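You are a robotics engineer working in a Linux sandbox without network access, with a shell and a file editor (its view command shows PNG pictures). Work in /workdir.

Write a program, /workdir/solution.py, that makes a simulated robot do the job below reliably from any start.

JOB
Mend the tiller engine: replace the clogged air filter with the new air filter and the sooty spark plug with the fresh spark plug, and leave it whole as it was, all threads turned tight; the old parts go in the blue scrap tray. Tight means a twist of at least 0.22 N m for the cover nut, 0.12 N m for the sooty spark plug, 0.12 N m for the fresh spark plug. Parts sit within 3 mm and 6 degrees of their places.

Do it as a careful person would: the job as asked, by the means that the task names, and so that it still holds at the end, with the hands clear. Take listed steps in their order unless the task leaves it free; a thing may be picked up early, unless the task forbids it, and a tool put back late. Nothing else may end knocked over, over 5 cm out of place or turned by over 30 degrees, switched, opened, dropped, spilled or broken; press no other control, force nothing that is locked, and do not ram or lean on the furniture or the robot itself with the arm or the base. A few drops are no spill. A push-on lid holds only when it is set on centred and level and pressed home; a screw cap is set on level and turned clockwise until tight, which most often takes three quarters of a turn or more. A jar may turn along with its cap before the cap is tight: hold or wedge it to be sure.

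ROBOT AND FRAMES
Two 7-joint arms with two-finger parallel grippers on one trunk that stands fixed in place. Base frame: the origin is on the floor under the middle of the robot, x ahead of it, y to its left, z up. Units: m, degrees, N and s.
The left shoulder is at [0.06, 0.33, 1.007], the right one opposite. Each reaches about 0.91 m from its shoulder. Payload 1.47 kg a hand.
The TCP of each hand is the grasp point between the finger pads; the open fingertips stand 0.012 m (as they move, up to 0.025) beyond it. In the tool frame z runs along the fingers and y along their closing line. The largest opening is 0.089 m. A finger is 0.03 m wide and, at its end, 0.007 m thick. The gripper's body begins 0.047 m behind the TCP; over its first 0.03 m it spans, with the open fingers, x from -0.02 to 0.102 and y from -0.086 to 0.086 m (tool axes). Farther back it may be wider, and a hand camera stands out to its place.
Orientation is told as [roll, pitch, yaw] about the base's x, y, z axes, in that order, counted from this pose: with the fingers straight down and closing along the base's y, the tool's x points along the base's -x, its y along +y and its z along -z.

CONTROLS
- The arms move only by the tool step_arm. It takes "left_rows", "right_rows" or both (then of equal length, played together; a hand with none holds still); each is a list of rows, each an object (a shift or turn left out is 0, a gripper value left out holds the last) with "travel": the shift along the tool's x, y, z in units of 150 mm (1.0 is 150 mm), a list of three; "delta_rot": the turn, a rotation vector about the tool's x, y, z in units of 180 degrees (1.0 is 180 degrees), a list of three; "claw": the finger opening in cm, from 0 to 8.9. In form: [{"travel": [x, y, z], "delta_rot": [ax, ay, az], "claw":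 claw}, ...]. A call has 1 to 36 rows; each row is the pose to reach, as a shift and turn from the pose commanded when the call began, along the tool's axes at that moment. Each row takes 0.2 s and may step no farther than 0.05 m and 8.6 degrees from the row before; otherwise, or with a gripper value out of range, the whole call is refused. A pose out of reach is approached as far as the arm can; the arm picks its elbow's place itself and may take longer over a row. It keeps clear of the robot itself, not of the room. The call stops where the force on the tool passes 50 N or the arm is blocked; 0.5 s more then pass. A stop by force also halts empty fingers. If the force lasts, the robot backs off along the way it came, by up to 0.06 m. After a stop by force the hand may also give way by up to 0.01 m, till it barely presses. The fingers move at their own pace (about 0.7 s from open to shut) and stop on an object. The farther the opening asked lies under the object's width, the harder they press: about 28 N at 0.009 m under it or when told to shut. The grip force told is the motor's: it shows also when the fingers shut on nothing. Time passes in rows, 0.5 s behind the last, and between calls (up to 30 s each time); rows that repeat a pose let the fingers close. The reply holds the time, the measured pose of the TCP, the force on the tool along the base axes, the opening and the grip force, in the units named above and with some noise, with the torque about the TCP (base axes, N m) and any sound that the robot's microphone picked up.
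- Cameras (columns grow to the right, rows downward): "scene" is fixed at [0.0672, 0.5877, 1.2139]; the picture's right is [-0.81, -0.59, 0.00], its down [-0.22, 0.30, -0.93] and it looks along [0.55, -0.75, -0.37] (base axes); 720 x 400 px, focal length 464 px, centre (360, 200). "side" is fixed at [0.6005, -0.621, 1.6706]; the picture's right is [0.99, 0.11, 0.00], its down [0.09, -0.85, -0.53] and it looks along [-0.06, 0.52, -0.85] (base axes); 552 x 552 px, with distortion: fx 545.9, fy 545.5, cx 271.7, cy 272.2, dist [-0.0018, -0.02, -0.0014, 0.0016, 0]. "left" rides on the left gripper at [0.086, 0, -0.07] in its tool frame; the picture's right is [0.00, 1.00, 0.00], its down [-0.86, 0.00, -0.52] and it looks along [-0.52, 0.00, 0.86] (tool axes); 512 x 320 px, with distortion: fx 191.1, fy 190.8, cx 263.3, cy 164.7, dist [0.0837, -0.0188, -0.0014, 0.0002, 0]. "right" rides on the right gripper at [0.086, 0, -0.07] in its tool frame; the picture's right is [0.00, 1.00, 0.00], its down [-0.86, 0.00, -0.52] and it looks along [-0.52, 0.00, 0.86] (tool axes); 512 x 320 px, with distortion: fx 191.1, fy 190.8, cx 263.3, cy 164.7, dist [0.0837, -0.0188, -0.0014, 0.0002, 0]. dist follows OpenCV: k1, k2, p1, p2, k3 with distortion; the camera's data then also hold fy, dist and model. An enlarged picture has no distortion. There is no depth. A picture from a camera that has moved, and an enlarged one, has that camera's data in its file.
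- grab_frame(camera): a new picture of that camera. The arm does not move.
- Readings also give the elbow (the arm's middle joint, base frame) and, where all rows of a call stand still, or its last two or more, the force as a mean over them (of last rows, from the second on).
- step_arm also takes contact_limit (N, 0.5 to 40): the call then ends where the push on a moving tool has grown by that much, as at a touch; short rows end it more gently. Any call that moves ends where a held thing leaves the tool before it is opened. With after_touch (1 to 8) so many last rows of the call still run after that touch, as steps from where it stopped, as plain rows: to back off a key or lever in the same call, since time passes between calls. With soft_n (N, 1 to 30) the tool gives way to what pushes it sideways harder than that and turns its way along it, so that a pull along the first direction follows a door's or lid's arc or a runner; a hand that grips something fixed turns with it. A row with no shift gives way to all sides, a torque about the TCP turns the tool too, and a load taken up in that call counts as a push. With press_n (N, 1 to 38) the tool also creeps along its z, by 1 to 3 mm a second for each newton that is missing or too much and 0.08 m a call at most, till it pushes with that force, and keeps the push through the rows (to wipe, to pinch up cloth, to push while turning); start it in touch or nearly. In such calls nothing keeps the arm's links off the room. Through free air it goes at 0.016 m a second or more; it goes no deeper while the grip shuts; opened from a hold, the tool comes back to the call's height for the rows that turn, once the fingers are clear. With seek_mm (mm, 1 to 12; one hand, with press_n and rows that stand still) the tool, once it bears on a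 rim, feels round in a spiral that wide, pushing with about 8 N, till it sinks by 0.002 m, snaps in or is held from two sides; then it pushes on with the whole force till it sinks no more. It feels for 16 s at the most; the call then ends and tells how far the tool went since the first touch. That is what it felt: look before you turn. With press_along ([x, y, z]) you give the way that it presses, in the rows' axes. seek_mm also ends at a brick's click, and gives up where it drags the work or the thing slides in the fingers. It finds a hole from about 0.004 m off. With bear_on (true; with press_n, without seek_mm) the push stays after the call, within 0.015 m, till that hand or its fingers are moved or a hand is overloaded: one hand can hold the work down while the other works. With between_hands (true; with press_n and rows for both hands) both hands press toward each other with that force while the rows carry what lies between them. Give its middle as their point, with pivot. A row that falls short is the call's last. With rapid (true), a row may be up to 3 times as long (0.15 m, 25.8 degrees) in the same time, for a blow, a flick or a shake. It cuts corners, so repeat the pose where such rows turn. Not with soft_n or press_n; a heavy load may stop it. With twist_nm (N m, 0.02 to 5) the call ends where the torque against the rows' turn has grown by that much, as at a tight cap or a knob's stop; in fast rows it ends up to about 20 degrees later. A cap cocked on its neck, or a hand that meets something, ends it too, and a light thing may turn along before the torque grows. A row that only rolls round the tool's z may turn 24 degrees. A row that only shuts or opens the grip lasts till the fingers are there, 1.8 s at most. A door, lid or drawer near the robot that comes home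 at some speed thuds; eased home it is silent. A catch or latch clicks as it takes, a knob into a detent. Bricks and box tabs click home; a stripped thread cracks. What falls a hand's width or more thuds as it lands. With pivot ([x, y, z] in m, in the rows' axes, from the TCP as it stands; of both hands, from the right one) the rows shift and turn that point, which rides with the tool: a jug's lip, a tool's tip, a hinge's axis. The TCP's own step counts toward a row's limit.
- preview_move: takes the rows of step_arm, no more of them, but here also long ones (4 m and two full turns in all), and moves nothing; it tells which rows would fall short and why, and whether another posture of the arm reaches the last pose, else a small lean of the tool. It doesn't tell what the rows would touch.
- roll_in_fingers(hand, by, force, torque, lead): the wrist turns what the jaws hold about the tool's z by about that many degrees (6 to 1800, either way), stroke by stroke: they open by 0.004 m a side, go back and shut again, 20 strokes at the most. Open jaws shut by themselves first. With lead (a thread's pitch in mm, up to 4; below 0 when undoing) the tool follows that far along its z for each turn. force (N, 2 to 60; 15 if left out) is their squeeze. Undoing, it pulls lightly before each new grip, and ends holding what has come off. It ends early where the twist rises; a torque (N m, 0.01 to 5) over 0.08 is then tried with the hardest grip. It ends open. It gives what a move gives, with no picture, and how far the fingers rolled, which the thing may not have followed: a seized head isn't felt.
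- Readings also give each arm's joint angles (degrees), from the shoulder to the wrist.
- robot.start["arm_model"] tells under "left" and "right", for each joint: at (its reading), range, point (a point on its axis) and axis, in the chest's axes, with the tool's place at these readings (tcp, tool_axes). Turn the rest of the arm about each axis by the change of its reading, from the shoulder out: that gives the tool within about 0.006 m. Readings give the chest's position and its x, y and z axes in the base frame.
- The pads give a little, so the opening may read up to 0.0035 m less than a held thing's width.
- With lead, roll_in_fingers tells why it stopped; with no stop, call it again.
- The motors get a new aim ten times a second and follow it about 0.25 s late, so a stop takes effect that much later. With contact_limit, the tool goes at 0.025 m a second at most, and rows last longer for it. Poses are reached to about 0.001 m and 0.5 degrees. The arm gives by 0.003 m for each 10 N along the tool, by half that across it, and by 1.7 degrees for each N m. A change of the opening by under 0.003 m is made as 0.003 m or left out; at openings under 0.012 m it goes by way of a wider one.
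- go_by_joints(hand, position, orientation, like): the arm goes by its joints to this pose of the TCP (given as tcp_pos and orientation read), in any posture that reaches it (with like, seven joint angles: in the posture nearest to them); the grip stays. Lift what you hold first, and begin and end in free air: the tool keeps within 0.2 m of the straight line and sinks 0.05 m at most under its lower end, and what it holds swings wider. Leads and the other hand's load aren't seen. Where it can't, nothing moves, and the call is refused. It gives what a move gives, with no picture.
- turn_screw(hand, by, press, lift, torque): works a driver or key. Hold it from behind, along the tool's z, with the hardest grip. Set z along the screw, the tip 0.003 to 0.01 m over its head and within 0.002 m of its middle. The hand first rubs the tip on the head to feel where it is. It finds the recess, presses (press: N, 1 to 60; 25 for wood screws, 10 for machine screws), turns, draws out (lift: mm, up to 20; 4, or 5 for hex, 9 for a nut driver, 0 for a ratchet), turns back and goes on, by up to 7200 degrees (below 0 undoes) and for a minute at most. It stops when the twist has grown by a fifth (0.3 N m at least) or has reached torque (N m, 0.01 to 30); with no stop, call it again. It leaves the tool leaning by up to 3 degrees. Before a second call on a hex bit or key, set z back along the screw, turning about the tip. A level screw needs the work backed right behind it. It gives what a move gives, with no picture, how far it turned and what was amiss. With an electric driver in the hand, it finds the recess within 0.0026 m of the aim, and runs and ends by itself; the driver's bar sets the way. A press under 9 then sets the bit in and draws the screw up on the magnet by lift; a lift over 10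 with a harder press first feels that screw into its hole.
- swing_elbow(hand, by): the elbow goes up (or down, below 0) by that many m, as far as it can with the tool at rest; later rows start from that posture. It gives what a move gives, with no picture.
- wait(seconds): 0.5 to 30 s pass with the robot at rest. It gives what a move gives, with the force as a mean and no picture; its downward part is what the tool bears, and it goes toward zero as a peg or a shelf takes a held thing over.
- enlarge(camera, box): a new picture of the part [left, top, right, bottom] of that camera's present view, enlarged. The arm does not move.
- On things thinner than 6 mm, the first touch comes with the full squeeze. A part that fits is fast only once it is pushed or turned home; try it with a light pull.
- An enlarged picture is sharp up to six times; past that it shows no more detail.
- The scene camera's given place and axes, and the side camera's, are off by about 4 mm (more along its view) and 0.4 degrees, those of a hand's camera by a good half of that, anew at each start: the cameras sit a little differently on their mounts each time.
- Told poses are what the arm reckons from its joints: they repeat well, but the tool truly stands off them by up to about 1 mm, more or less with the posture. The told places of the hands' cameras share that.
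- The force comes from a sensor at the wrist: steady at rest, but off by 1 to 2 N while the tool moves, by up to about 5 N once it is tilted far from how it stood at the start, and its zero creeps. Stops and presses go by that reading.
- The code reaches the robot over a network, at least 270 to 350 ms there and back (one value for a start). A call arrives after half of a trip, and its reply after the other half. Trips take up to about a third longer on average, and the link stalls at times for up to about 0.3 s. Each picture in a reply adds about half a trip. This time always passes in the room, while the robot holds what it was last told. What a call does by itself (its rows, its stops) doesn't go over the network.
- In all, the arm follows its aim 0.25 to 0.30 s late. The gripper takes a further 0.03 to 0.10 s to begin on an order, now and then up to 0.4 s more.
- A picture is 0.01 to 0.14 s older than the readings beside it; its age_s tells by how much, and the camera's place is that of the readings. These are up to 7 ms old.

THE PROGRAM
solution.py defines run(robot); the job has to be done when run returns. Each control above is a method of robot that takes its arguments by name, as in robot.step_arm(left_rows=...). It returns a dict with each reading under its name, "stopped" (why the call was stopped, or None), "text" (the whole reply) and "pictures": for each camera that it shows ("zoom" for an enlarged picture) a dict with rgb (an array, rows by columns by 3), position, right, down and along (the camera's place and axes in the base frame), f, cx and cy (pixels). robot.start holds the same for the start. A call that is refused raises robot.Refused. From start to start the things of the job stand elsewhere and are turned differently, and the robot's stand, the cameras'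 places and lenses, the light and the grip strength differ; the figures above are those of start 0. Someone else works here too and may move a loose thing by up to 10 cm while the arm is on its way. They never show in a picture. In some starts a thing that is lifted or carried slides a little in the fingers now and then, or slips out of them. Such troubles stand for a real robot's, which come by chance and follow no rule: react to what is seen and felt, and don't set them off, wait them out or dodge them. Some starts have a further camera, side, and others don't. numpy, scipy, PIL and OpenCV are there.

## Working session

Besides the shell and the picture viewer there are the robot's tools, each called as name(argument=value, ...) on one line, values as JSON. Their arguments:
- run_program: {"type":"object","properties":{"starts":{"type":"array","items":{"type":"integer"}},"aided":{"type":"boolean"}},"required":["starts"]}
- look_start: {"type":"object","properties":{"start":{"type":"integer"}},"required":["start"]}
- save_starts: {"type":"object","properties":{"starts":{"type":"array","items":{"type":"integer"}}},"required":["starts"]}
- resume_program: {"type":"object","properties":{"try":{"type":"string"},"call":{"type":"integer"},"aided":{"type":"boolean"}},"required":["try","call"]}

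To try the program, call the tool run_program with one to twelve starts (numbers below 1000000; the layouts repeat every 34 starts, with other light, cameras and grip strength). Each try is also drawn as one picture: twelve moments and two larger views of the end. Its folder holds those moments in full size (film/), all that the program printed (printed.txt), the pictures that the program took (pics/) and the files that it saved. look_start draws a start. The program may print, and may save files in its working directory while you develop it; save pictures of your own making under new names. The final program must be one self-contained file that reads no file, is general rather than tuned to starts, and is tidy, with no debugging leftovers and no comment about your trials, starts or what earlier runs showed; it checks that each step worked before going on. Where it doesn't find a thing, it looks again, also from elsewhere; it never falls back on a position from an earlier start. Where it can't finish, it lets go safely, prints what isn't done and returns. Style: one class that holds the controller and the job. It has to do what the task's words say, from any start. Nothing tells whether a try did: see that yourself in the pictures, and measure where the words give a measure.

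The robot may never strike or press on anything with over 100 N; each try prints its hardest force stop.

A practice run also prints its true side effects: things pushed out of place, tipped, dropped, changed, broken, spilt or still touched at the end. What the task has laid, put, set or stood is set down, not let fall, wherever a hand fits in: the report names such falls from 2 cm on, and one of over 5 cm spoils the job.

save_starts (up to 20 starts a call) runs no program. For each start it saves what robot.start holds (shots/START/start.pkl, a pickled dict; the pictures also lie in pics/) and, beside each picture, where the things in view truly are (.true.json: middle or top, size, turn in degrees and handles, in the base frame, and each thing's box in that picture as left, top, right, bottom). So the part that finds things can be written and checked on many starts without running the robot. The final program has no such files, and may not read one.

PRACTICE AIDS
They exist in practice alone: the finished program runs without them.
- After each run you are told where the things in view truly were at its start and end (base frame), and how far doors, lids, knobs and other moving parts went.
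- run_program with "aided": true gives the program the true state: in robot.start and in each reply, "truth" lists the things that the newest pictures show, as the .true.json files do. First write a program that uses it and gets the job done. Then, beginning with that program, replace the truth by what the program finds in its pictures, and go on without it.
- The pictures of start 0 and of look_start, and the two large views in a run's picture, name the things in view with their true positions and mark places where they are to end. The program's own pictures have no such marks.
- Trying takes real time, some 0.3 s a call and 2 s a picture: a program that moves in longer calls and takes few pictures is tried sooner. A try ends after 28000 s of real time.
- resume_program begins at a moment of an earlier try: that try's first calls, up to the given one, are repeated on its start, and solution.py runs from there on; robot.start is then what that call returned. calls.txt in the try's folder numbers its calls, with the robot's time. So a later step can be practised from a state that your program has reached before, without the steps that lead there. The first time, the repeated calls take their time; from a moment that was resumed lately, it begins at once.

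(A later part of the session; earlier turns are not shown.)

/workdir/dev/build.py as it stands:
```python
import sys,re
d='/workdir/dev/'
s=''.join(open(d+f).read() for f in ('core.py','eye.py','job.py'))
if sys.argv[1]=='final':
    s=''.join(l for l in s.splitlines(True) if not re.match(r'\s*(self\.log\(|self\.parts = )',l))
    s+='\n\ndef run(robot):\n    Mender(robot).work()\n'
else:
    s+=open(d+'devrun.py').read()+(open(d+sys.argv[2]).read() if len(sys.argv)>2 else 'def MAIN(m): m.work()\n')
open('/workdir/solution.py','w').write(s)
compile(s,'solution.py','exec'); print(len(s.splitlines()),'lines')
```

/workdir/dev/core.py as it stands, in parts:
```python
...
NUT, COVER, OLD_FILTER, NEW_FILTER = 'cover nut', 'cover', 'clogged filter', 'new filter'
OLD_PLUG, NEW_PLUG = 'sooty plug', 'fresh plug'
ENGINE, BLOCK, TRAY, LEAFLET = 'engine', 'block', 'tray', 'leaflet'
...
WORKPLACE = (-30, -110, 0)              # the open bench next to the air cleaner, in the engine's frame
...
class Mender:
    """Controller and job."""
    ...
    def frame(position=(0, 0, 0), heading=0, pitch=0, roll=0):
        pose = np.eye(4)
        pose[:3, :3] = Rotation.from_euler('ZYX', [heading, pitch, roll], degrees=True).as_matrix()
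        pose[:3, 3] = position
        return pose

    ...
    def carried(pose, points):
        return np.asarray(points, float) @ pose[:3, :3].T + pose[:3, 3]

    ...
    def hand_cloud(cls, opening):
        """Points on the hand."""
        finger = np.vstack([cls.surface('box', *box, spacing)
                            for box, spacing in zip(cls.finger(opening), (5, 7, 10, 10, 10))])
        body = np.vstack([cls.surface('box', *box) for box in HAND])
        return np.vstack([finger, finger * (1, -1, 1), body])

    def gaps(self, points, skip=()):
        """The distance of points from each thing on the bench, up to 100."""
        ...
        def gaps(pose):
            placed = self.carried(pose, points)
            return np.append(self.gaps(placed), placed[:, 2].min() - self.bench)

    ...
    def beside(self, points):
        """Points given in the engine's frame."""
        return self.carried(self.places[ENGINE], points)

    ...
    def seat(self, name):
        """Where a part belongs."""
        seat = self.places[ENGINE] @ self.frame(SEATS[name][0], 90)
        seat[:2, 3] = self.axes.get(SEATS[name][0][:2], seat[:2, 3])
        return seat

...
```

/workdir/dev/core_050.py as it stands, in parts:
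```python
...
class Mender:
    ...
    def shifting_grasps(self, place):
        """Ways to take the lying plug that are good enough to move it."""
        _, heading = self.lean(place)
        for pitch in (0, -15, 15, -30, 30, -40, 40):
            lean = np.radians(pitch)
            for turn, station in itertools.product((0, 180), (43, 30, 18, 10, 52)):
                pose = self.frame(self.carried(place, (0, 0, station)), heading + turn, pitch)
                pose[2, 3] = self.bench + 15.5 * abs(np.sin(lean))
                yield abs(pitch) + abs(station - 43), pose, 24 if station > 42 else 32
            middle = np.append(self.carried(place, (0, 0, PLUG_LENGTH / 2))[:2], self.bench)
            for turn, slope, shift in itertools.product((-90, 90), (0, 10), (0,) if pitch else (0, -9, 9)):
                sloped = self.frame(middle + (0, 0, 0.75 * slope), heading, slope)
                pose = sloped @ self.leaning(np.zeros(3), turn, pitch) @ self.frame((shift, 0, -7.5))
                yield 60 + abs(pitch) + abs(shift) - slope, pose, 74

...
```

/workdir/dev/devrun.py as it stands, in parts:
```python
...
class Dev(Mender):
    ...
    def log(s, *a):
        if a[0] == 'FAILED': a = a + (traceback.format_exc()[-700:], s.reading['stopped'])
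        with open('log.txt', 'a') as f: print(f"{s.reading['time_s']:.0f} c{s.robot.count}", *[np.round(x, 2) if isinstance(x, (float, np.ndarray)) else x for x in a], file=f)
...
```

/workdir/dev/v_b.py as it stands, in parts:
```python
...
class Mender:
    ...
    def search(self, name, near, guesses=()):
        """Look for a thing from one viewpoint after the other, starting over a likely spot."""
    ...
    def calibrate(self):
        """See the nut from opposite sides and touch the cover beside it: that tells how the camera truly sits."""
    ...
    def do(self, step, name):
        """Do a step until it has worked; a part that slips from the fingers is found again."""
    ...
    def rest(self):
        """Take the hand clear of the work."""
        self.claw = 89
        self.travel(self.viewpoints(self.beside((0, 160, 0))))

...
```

```bash
cd /workdir/dev; cp core_050.py core.py; python - <<'E'
s=open('core.py').read()
a="(43, 30, 18, 10, 52)):"
assert s.count(a)==1
s=s.replace(a,"(43, 30, 18, 10, 52, 60)):")
a="                yield abs(pitch) + abs(station - 43), pose, 24 if station > 42 else 32\n"
assert s.count(a)==1
s=s.replace(a,"                yield abs(pitch) + abs(station - 43) + 100 * (station > 55), pose, 24 if station > 42 else 32\n")
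open('core.py','w').write(s)
E
cat > m_164.py <<'E'
def MAIN(m):
    m.hand = 'right'; m.bench = 740.0; m.claw = 60
    m.places = {ENGINE: m.frame((600, -32, 740))}
    m.places.update({n: m.seat(n) for n in (COVER, NUT, NEW_FILTER)})
    m.places[TRAY] = m.frame((610, 320, 740)); m.places[BLOCK] = m.frame((550, -170, 740))
    m.places[LEAFLET] = m.frame((850, 200, 740), 18)
    m.calibrate()
    m.search(BLOCK, m.beside(WORKPLACE)); m.search(NEW_PLUG, m.beside(WORKPLACE))
    hover = Mender.hover
    def told(self, name):
        g = hover(self, name); l = inv(self.places[name]) @ g
        self.log('GRASP', round(l[2, 3]), self.claw, round(np.degrees(np.arcsin(-g[2, 0]))), 'gaps', self.gaps(self.carried(g, self.hand_cloud(self.claw))))
        return g
    type(m).hover = told
    m.do(m.fit, NEW_PLUG)
    m.rest()
E
python build.py dev m_164.py
```

```text
1549 lines
```

resume_program(try="050_start164", call=491)

```text
start 164: the program ran to its end; ended at 1189 s after 181 calls; force stops 0; side effects: none; picture: runs/051_start164/film.png
truly, at the start (base frame, m): new air filter middle [0.468, -0.162, 0.764], turned -37.0 degrees; air cleaner cover middle [0.6, -0.032, 0.865], turned -90.0 degrees; fresh spark plug middle [0.702, -0.256, 0.749], turned 45.0 degrees; cover nut middle [0.6, -0.032, 0.909], turned -90.0 degrees; sooty spark plug middle [0.6, 0.088, 0.895], turned -90.0 degrees; blue scrap tray top [0.61, 0.32, 0.744], turned -90.0 degrees; scrap tray middle [0.61, 0.32, 0.755], turned -90.0 degrees
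truly, at the end (base frame, m): new air filter middle [0.601, -0.032, 0.856], turned -31.0 degrees; air cleaner cover middle [0.601, -0.033, 0.865], turned -89.0 degrees; fresh spark plug middle [0.6, 0.088, 0.895], turned -169.0 degrees; cover nut middle [0.6, -0.032, 0.909], turned 80.0 degrees; clogged air filter middle [0.647, 0.271, 0.768], turned -100.0 degrees; sooty spark plug middle [0.586, 0.303, 0.753], turned -56.0 degrees; blue scrap tray top [0.61, 0.32, 0.744], turned -90.0 degrees; scrap tray middle [0.61, 0.32, 0.755], turned -90.0 degrees
```

```bash
cd /workdir/dev; grep -v "rests" ../runs/051_start164/log.txt | cut -c1-190
```

```text
884 c4   see cover nut 2.18 at [601. -30. 909.] h -101 shift 2.4
891 c8   see cover nut 2.17 at [600. -32. 909.] h -101 shift 2.7
901 c13 calibrated -0.2 [0.01 1.06 0.  ] [ 0.56  0.87 -0.2 ]
906 c16  cand block [2.17, 0.26, 0.18, 0.14]
906 c17   see block 2.63 at [ 551. -169.  752.] h 0 shift 1.2
906 c19  cand fresh plug [0.86, 0.63, 0.56, 0.49]
906 c20   see fresh plug 1.24 at [ 563. -124.  749.] h [98. 20.] shift 3.8
906 c20 step 0 fresh plug
916 c24   see block 1.97 at [ 551. -169.  752.] h -1 shift 0.6
922 c28   see fresh plug 1.0 at [ 562. -124.  749.] h [98. 20.] shift 1.5
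922 c28 GRASP 60 24 -30 gaps [ 17.29  16.36  35.2   24.36 100.   100.     2.65   5.5 ]
942 c40   shut 12.8
960 c53   see fresh plug 1.3 at [ 616. -301.  749.] h [98.  4.] shift 0.6
960 c53 GRASP 43 24 18 gaps [100.   100.   100.   100.   100.   100.    89.89   4.14]
973 c60   shut 12.8
980 c64 level [ -26.   36.   16.  122.   82.   73. -156.] [0.258, -0.4109, 1.2139]
988 c70 block 0 0.0 2.81
994 c75 block -2 0.0 1.46
1003 c82 block 2 0.0 1.91
1010 c87 block -1 -1.73 1.31
1019 c94 block -1 1.73 2.54
1026 c99 block 1 -1.73 1.13
1036 c106 block 1 1.73 10.43
1042 c110 back [ 10.  15.   9. 113.  -2.  52. -58.] [0.1811, -0.3, 1.278]
1046 c114   see fresh plug 0.51 at [ 550. -169.  787.] h 167 shift 0.8
1046 c114 GRASP 13 34 0 gaps [ 23.03   7.27  25.78  15.27 100.   100.     4.51   5.14]
1055 c117   shut 20.8
1055 c118 low fresh plug [-112.  -70.    0.] 50
1058 c120 low fresh plug [-130.   45.    0.] 25
1072 c127 start fresh plug 0 7.9
1088 c133   shut 20.8
1104 c140   shut 20.8
1120 c148   shut 20.8
1132 c152   shut 20.8
1146 c157   shut 20.8
1163 c165   shut 20.8
1176 c171   shut 20.8
1182 c177 tighten [0.   0.21 0.18 0.2  0.22 0.42] 20.8
1182 c177 tight fresh plug 2030.35
1188 c181 END
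```

```bash
cd /workdir/dev; python build.py final; awk 'length>120' ../solution.py; grep -n "self.log\|open(\|pickle\|truth\|MAIN" ../solution.py; cp ../solution.py final_052.py; cp core.py core_052.py; diff final_050.py final_052.py; ls ../runs | tail -3
```

```text
1465 lines
486c486
<             for turn, station in itertools.product((0, 180), (43, 30, 18, 10, 52)):
---
>             for turn, station in itertools.product((0, 180), (43, 30, 18, 10, 52, 60)):
489c489
<                 yield abs(pitch) + abs(station - 43), pose, 24 if station > 42 else 32
---
>                 yield abs(pitch) + abs(station - 43) + 100 * (station > 55), pose, 24 if station > 42 else 32
050_start174
050_start175
051_start164
```

run_program(starts=[176,177,178,179,180,181,182,183,184,185])

```text
start 176: the program ran to its end; ended at 1019 s after 576 calls; force stops 0; side effects: none; picture: runs/052_start176/film.png
truly, at the start (base frame, m): new air filter middle [0.738, -0.168, 0.764], turned 12.0 degrees; air cleaner cover middle [0.6, -0.132, 0.865], turned -90.0 degrees; fresh spark plug middle [0.549, -0.311, 0.749], turned 100.0 degrees; cover nut middle [0.6, -0.132, 0.909], turned -90.0 degrees; sooty spark plug middle [0.6, -0.012, 0.895], turned -90.0 degrees; blue scrap tray top [0.61, 0.22, 0.744], turned -90.0 degrees; scrap tray middle [0.61, 0.22, 0.755], turned -90.0 degrees
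truly, at the end (base frame, m): new air filter middle [0.6, -0.132, 0.856], turned 19.0 degrees; air cleaner cover middle [0.599, -0.133, 0.865], turned -89.0 degrees; fresh spark plug middle [0.6, -0.012, 0.895], turned -60.0 degrees; cover nut middle [0.6, -0.132, 0.909], turned -102.0 degrees; clogged air filter middle [0.643, 0.166, 0.768], turned -58.0 degrees; sooty spark plug middle [0.585, 0.218, 0.753], turned 120.0 degrees; blue scrap tray top [0.61, 0.22, 0.744], turned -90.0 degrees; scrap tray middle [0.61, 0.22, 0.755], turned -90.0 degrees
The engine is mended.

start 177: the program ran to its end; ended at 1003 s after 580 calls; force stops 0; side effects: none; picture: runs/052_start177/film.png
truly, at the start (base frame, m): new air filter middle [0.646, -0.163, 0.764], turned 65.0 degrees; air cleaner cover middle [0.6, -0.032, 0.865], turned -90.0 degrees; fresh spark plug middle [0.682, -0.086, 0.749], turned -62.0 degrees; cover nut middle [0.6, -0.032, 0.909], turned -90.0 degrees; sooty spark plug middle [0.6, 0.088, 0.895], turned -90.0 degrees; blue scrap tray top [0.61, 0.32, 0.744], turned -90.0 degrees
truly, at the end (base frame, m): new air filter middle [0.601, -0.033, 0.856], turned 79.0 degrees; air cleaner cover middle [0.599, -0.033, 0.865], turned -109.0 degrees; fresh spark plug middle [0.6, 0.088, 0.895], turned 128.0 degrees; cover nut middle [0.6, -0.032, 0.909], turned 63.0 degrees; clogged air filter middle [0.643, 0.263, 0.768], turned -88.0 degrees; sooty spark plug middle [0.587, 0.302, 0.753], turned -86.0 degrees; blue scrap tray top [0.61, 0.32, 0.744], turned -90.0 degrees; scrap tray middle [0.61, 0.32, 0.755], turned -90.0 degrees
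Searching, since the cover has slipped from the fingers.
Searching, since the fresh plug has slipped from the fingers.
The engine is mended.

start 178: the program ran to its end; ended at 933 s after 521 calls; force stops 0; side effects: none; picture: runs/052_start178/film.png
truly, at the start (base frame, m): new air filter middle [0.766, -0.09, 0.764], turned -17.0 degrees; air cleaner cover middle [0.6, -0.032, 0.865], turned -90.0 degrees; fresh spark plug middle [0.478, -0.197, 0.749], turned -136.0 degrees; cover nut middle [0.6, -0.032, 0.909], turned -90.0 degrees; sooty spark plug middle [0.6, 0.088, 0.895], turned -90.0 degrees; blue scrap tray top [0.61, 0.32, 0.744], turned -90.0 degrees
truly, at the end (base frame, m): new air filter middle [0.601, -0.032, 0.856], turned -3.0 degrees; air cleaner cover middle [0.601, -0.032, 0.865], turned -90.0 degrees; fresh spark plug middle [0.6, 0.088, 0.895], turned -52.0 degrees; cover nut middle [0.6, -0.032, 0.909], turned -102.0 degrees; clogged air filter middle [0.645, 0.263, 0.768], turned -99.0 degrees; sooty spark plug middle [0.589, 0.304, 0.753], turned -88.0 degrees; blue scrap tray top [0.61, 0.32, 0.744], turned -90.0 degrees; scrap tray middle [0.61, 0.32, 0.755], turned -90.0 degrees
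The engine is mended.

start 179: the program ran to its end; ended at 964 s after 526 calls; force stops 0; side effects: none; picture: runs/052_start179/film.png
truly, at the start (base frame, m): new air filter middle [0.657, -0.174, 0.764], turned -148.0 degrees; air cleaner cover middle [0.6, -0.032, 0.865], turned -90.0 degrees; fresh spark plug middle [0.447, -0.149, 0.749], turned -110.0 degrees; cover nut middle [0.6, -0.032, 0.909], turned -90.0 degrees; sooty spark plug middle [0.6, 0.088, 0.895], turned -90.0 degrees; blue scrap tray top [0.61, 0.32, 0.744], turned -90.0 degrees
truly, at the end (base frame, m): new air filter middle [0.6, -0.032, 0.856], turned -134.0 degrees; air cleaner cover middle [0.6, -0.032, 0.865], turned -91.0 degrees; fresh spark plug middle [0.6, 0.088, 0.895], turned -51.0 degrees; cover nut middle [0.6, -0.032, 0.909], turned -102.0 degrees; clogged air filter middle [0.643, 0.264, 0.768], turned -101.0 degrees; sooty spark plug middle [0.588, 0.304, 0.753], turned -89.0 degrees; blue scrap tray top [0.61, 0.32, 0.744], turned -90.0 degrees; scrap tray middle [0.61, 0.32, 0.755], turned -90.0 degrees; leaflet middle [0.879, 0.024, 0.873], turned -75.0 degrees
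The engine is mended.

start 180: the program ran to its end; ended at 926 s after 523 calls; force stops 0; side effects: none; picture: runs/052_start180/film.png
truly, at the start (base frame, m): new air filter middle [0.638, -0.231, 0.764], turned -66.0 degrees; air cleaner cover middle [0.6, -0.132, 0.865], turned -90.0 degrees; fresh spark plug middle [0.472, -0.241, 0.749], turned -20.0 degrees; cover nut middle [0.6, -0.132, 0.909], turned -90.0 degrees; sooty spark plug middle [0.6, -0.012, 0.895], turned -90.0 degrees; blue scrap tray top [0.61, 0.22, 0.744], turned -90.0 degrees
truly, at the end (base frame, m): new air filter middle [0.6, -0.133, 0.856], turned -57.0 degrees; air cleaner cover middle [0.599, -0.132, 0.865], turned -90.0 degrees; fresh spark plug middle [0.6, -0.012, 0.895], turned -59.0 degrees; cover nut middle [0.6, -0.132, 0.909], turned -108.0 degrees; clogged air filter middle [0.642, 0.164, 0.768], turned -60.0 degrees; sooty spark plug middle [0.588, 0.208, 0.753], turned -90.0 degrees; blue scrap tray top [0.61, 0.22, 0.744], turned -90.0 degrees; scrap tray middle [0.61, 0.22, 0.755], turned -90.0 degrees; leaflet middle [0.886, -0.037, 0.873], turned -81.0 degrees
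The engine is mended.

start 181: the program ran to its end; ended at 1021 s after 566 calls; force stops 0; side effects: none; picture: runs/052_start181/film.png
truly, at the start (base frame, m): new air filter middle [0.768, -0.177, 0.764], turned -127.0 degrees; air cleaner cover middle [0.6, -0.032, 0.865], turned -90.0 degrees; fresh spark plug middle [0.633, -0.223, 0.749], turned -137.0 degrees; cover nut middle [0.6, -0.032, 0.909], turned -90.0 degrees; sooty spark plug middle [0.6, 0.088, 0.895], turned -90.0 degrees; blue scrap tray top [0.61, 0.32, 0.744], turned -90.0 degrees
truly, at the end (base frame, m): new air filter middle [0.601, -0.032, 0.856], turned -112.0 degrees; air cleaner cover middle [0.6, -0.031, 0.865], turned -96.0 degrees; fresh spark plug middle [0.6, 0.088, 0.895], turned -52.0 degrees; cover nut middle [0.6, -0.032, 0.909], turned 61.0 degrees; clogged air filter middle [0.645, 0.261, 0.768], turned -99.0 degrees; sooty spark plug middle [0.588, 0.304, 0.753], turned -89.0 degrees; blue scrap tray top [0.61, 0.32, 0.744], turned -90.0 degrees; leaflet middle [0.828, 0.187, 0.873], turned -92.0 degrees; scrap tray middle [0.61, 0.32, 0.755], turned -90.0 degrees
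Searching, since the cover nut has slipped from the fingers.
Searching, since the clogged filter has slipped from the fingers.
The engine is mended.

start 182: the program ran to its end; ended at 974 s after 548 calls; force stops 0; side effects: none; picture: runs/052_start182/film.png
truly, at the start (base frame, m): new air filter middle [0.622, -0.331, 0.764], turned -66.0 degrees; air cleaner cover middle [0.6, -0.082, 0.865], turned -90.0 degrees; fresh spark plug middle [0.473, -0.07, 0.749], turned -168.0 degrees; cover nut middle [0.6, -0.082, 0.909], turned -90.0 degrees; sooty spark plug middle [0.6, 0.038, 0.895], turned -90.0 degrees; blue scrap tray top [0.61, 0.27, 0.744], turned -90.0 degrees
truly, at the end (base frame, m): new air filter middle [0.6, -0.082, 0.856], turned -41.0 degrees; air cleaner cover middle [0.6, -0.082, 0.865], turned -3.0 degrees; fresh spark plug middle [0.6, 0.038, 0.895], turned -56.0 degrees; cover nut middle [0.6, -0.082, 0.909], turned -100.0 degrees; clogged air filter middle [0.641, 0.212, 0.768], turned -86.0 degrees; sooty spark plug middle [0.586, 0.255, 0.753], turned -92.0 degrees; blue scrap tray top [0.61, 0.27, 0.744], turned -90.0 degrees; scrap tray middle [0.61, 0.27, 0.755], turned -90.0 degrees
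The engine is mended.

start 183: the program ran to its end; ended at 968 s after 544 calls; force stops 0; side effects: none; picture: runs/052_start183/film.png
truly, at the start (base frame, m): new air filter middle [0.481, -0.059, 0.764], turned 71.0 degrees; air cleaner cover middle [0.6, -0.032, 0.865], turned -90.0 degrees; fresh spark plug middle [0.534, -0.211, 0.749], turned -109.0 degrees; cover nut middle [0.6, -0.032, 0.909], turned -90.0 degrees; sooty spark plug middle [0.6, 0.088, 0.895], turned -90.0 degrees; blue scrap tray top [0.61, 0.32, 0.744], turned -90.0 degrees
truly, at the end (base frame, m): new air filter middle [0.6, -0.033, 0.856], turned 66.0 degrees; air cleaner cover middle [0.6, -0.032, 0.865], turned -90.0 degrees; fresh spark plug middle [0.6, 0.088, 0.895], turned -53.0 degrees; cover nut middle [0.6, -0.032, 0.909], turned -98.0 degrees; clogged air filter middle [0.643, 0.264, 0.768], turned -87.0 degrees; sooty spark plug middle [0.583, 0.313, 0.753], turned 124.0 degrees; blue scrap tray top [0.61, 0.32, 0.744], turned -90.0 degrees; scrap tray middle [0.61, 0.32, 0.755], turned -90.0 degrees
The engine is mended.

start 184: the program ran to its end; ended at 1070 s after 582 calls; force stops 0; side effects: none; picture: runs/052_start184/film.png
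truly, at the start (base frame, m): new air filter middle [0.711, -0.16, 0.764], turned -54.0 degrees; air cleaner cover middle [0.6, -0.032, 0.865], turned -90.0 degrees; fresh spark plug middle [0.524, -0.209, 0.749], turned -157.0 degrees; cover nut middle [0.6, -0.032, 0.909], turned -90.0 degrees; sooty spark plug middle [0.6, 0.088, 0.895], turned -90.0 degrees; blue scrap tray top [0.61, 0.32, 0.744], turned -90.0 degrees
truly, at the end (base frame, m): new air filter middle [0.599, -0.033, 0.856], turned -41.0 degrees; air cleaner cover middle [0.6, -0.032, 0.865], turned 54.0 degrees; fresh spark plug middle [0.6, 0.088, 0.895], turned -52.0 degrees; cover nut middle [0.6, -0.032, 0.909], turned -102.0 degrees; clogged air filter middle [0.647, 0.266, 0.768], turned -99.0 degrees; sooty spark plug middle [0.591, 0.305, 0.753], turned -80.0 degrees; blue scrap tray top [0.61, 0.32, 0.744], turned -90.0 degrees; scrap tray middle [0.61, 0.32, 0.755], turned -90.0 degrees; leaflet middle [0.896, 0.034, 0.873], turned -90.0 degrees
Searching, since the cover has slipped from the fingers.
Searching, since the cover has slipped from the fingers.
Searching, since the cover has slipped from the fingers.
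The engine is mended.

start 185: the program ran to its end; ended at 926 s after 520 calls; force stops 0; side effects: none; picture: runs/052_start185/film.png
truly, at the start (base frame, m): new air filter middle [0.733, -0.224, 0.764], turned -171.0 degrees; air cleaner cover middle [0.6, -0.132, 0.865], turned -90.0 degrees; fresh spark plug middle [0.699, -0.31, 0.749], turned -160.0 degrees; cover nut middle [0.6, -0.132, 0.909], turned -90.0 degrees; sooty spark plug middle [0.6, -0.012, 0.895], turned -90.0 degrees; blue scrap tray top [0.61, 0.22, 0.744], turned -90.0 degrees
truly, at the end (base frame, m): new air filter middle [0.6, -0.133, 0.856], turned -160.0 degrees; air cleaner cover middle [0.599, -0.132, 0.865], turned -90.0 degrees; fresh spark plug middle [0.6, -0.012, 0.895], turned -59.0 degrees; cover nut middle [0.6, -0.132, 0.909], turned -108.0 degrees; clogged air filter middle [0.64, 0.167, 0.768], turned -60.0 degrees; sooty spark plug middle [0.584, 0.22, 0.753], turned 123.0 degrees; blue scrap tray top [0.61, 0.22, 0.744], turned -90.0 degrees; scrap tray middle [0.61, 0.22, 0.755], turned -90.0 degrees; leaflet middle [0.864, 0.077, 0.873], turned -106.0 degrees
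The engine is mended.
```

```bash
cmp /workdir/solution.py /workdir/dev/final_052.py && echo same
```

```text
same
```

```bash
cd /workdir/runs; python - <<'E'
from PIL import Image, ImageDraw
o=Image.new('RGB',(1600,1000+500))
for i,s in enumerate(range(176,186)):
    im=Image.open(f'052_start{s}/film.png').convert('RGB').crop((640,600,1280,1000)).resize((533,333))
    ImageDraw.Draw(im).text((4,4),str(s),fill=(255,255,255))
    o.paste(im,(533*(i%3),333*(i//3)))
o.crop((0,0,1600,1332)).save('/workdir/dev/m1.png')
import glob
fs=sorted(glob.glob('052_start182/pics/*_zoom.png'))
o=Image.new('RGB',(1600,200*((len(fs)+4)//5)))
for i,f in enumerate(fs):
    im=Image.open(f).convert('RGB').resize((320,200)); ImageDraw.Draw(im).text((4,4),f[-12:-9],fill=(255,255,0)); o.paste(im,(320*(i%5),200*(i//5)))
o.save('/workdir/dev/m2.png'); print(len(fs))
E
```

```text
36
```

View /workdir/dev/m1.png

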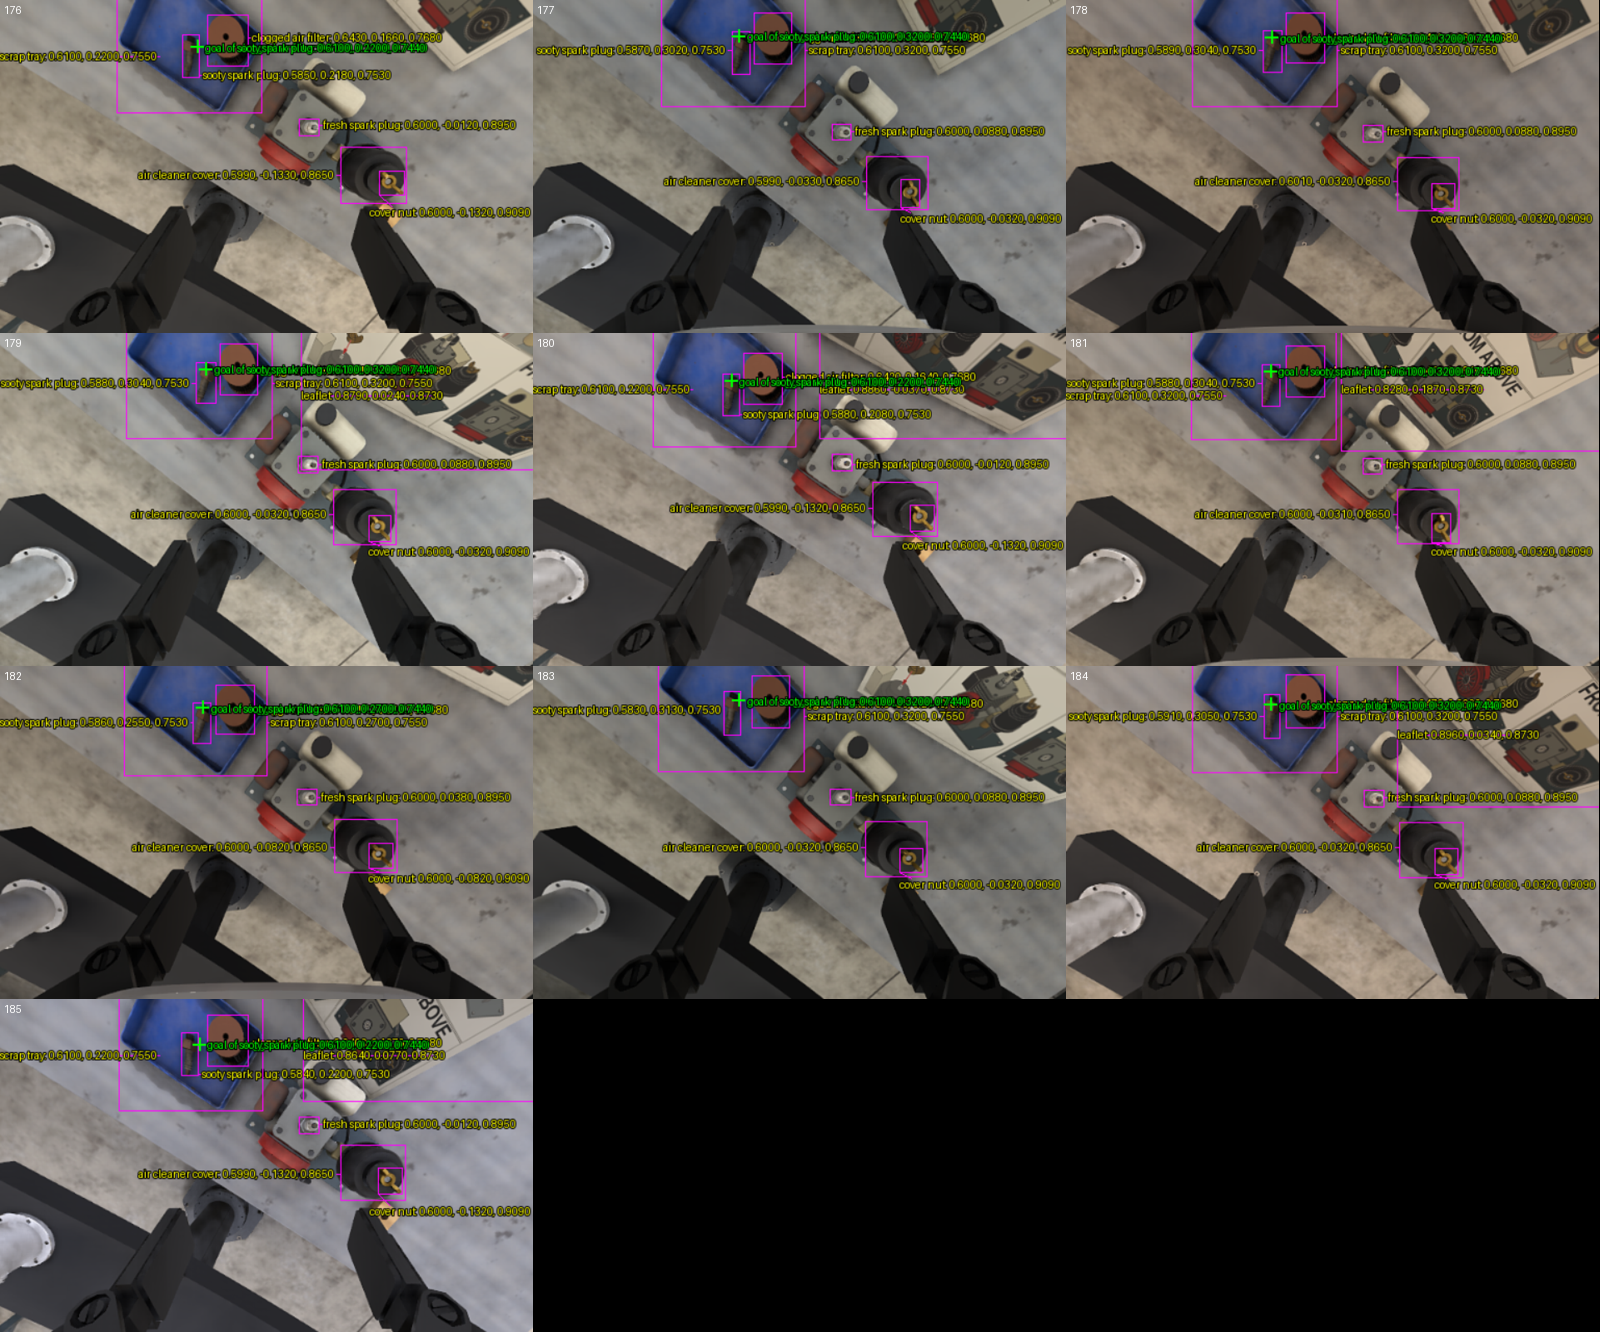

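View /workdir/dev/m2.png

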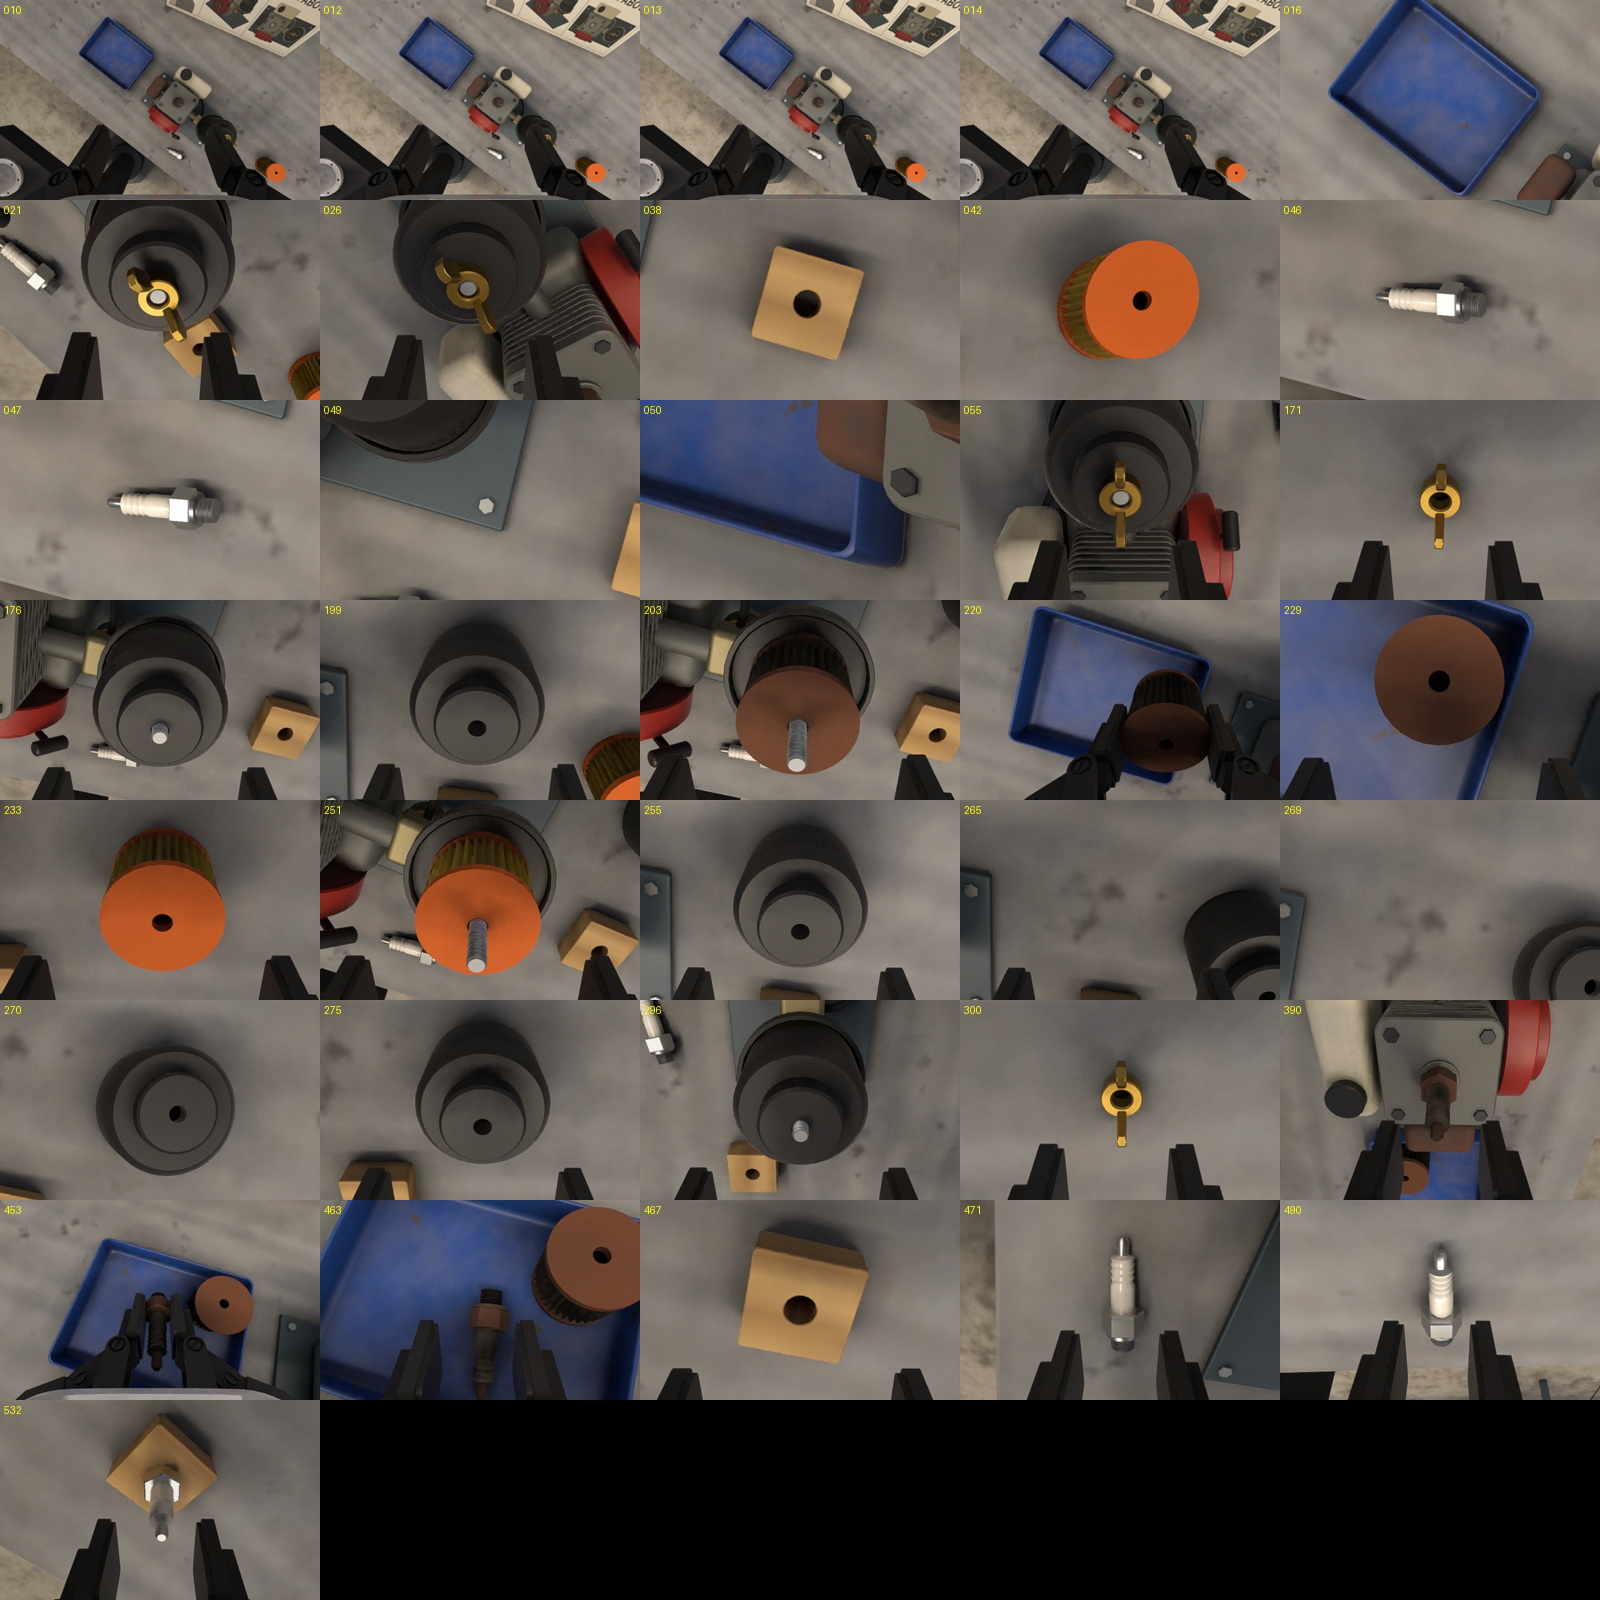

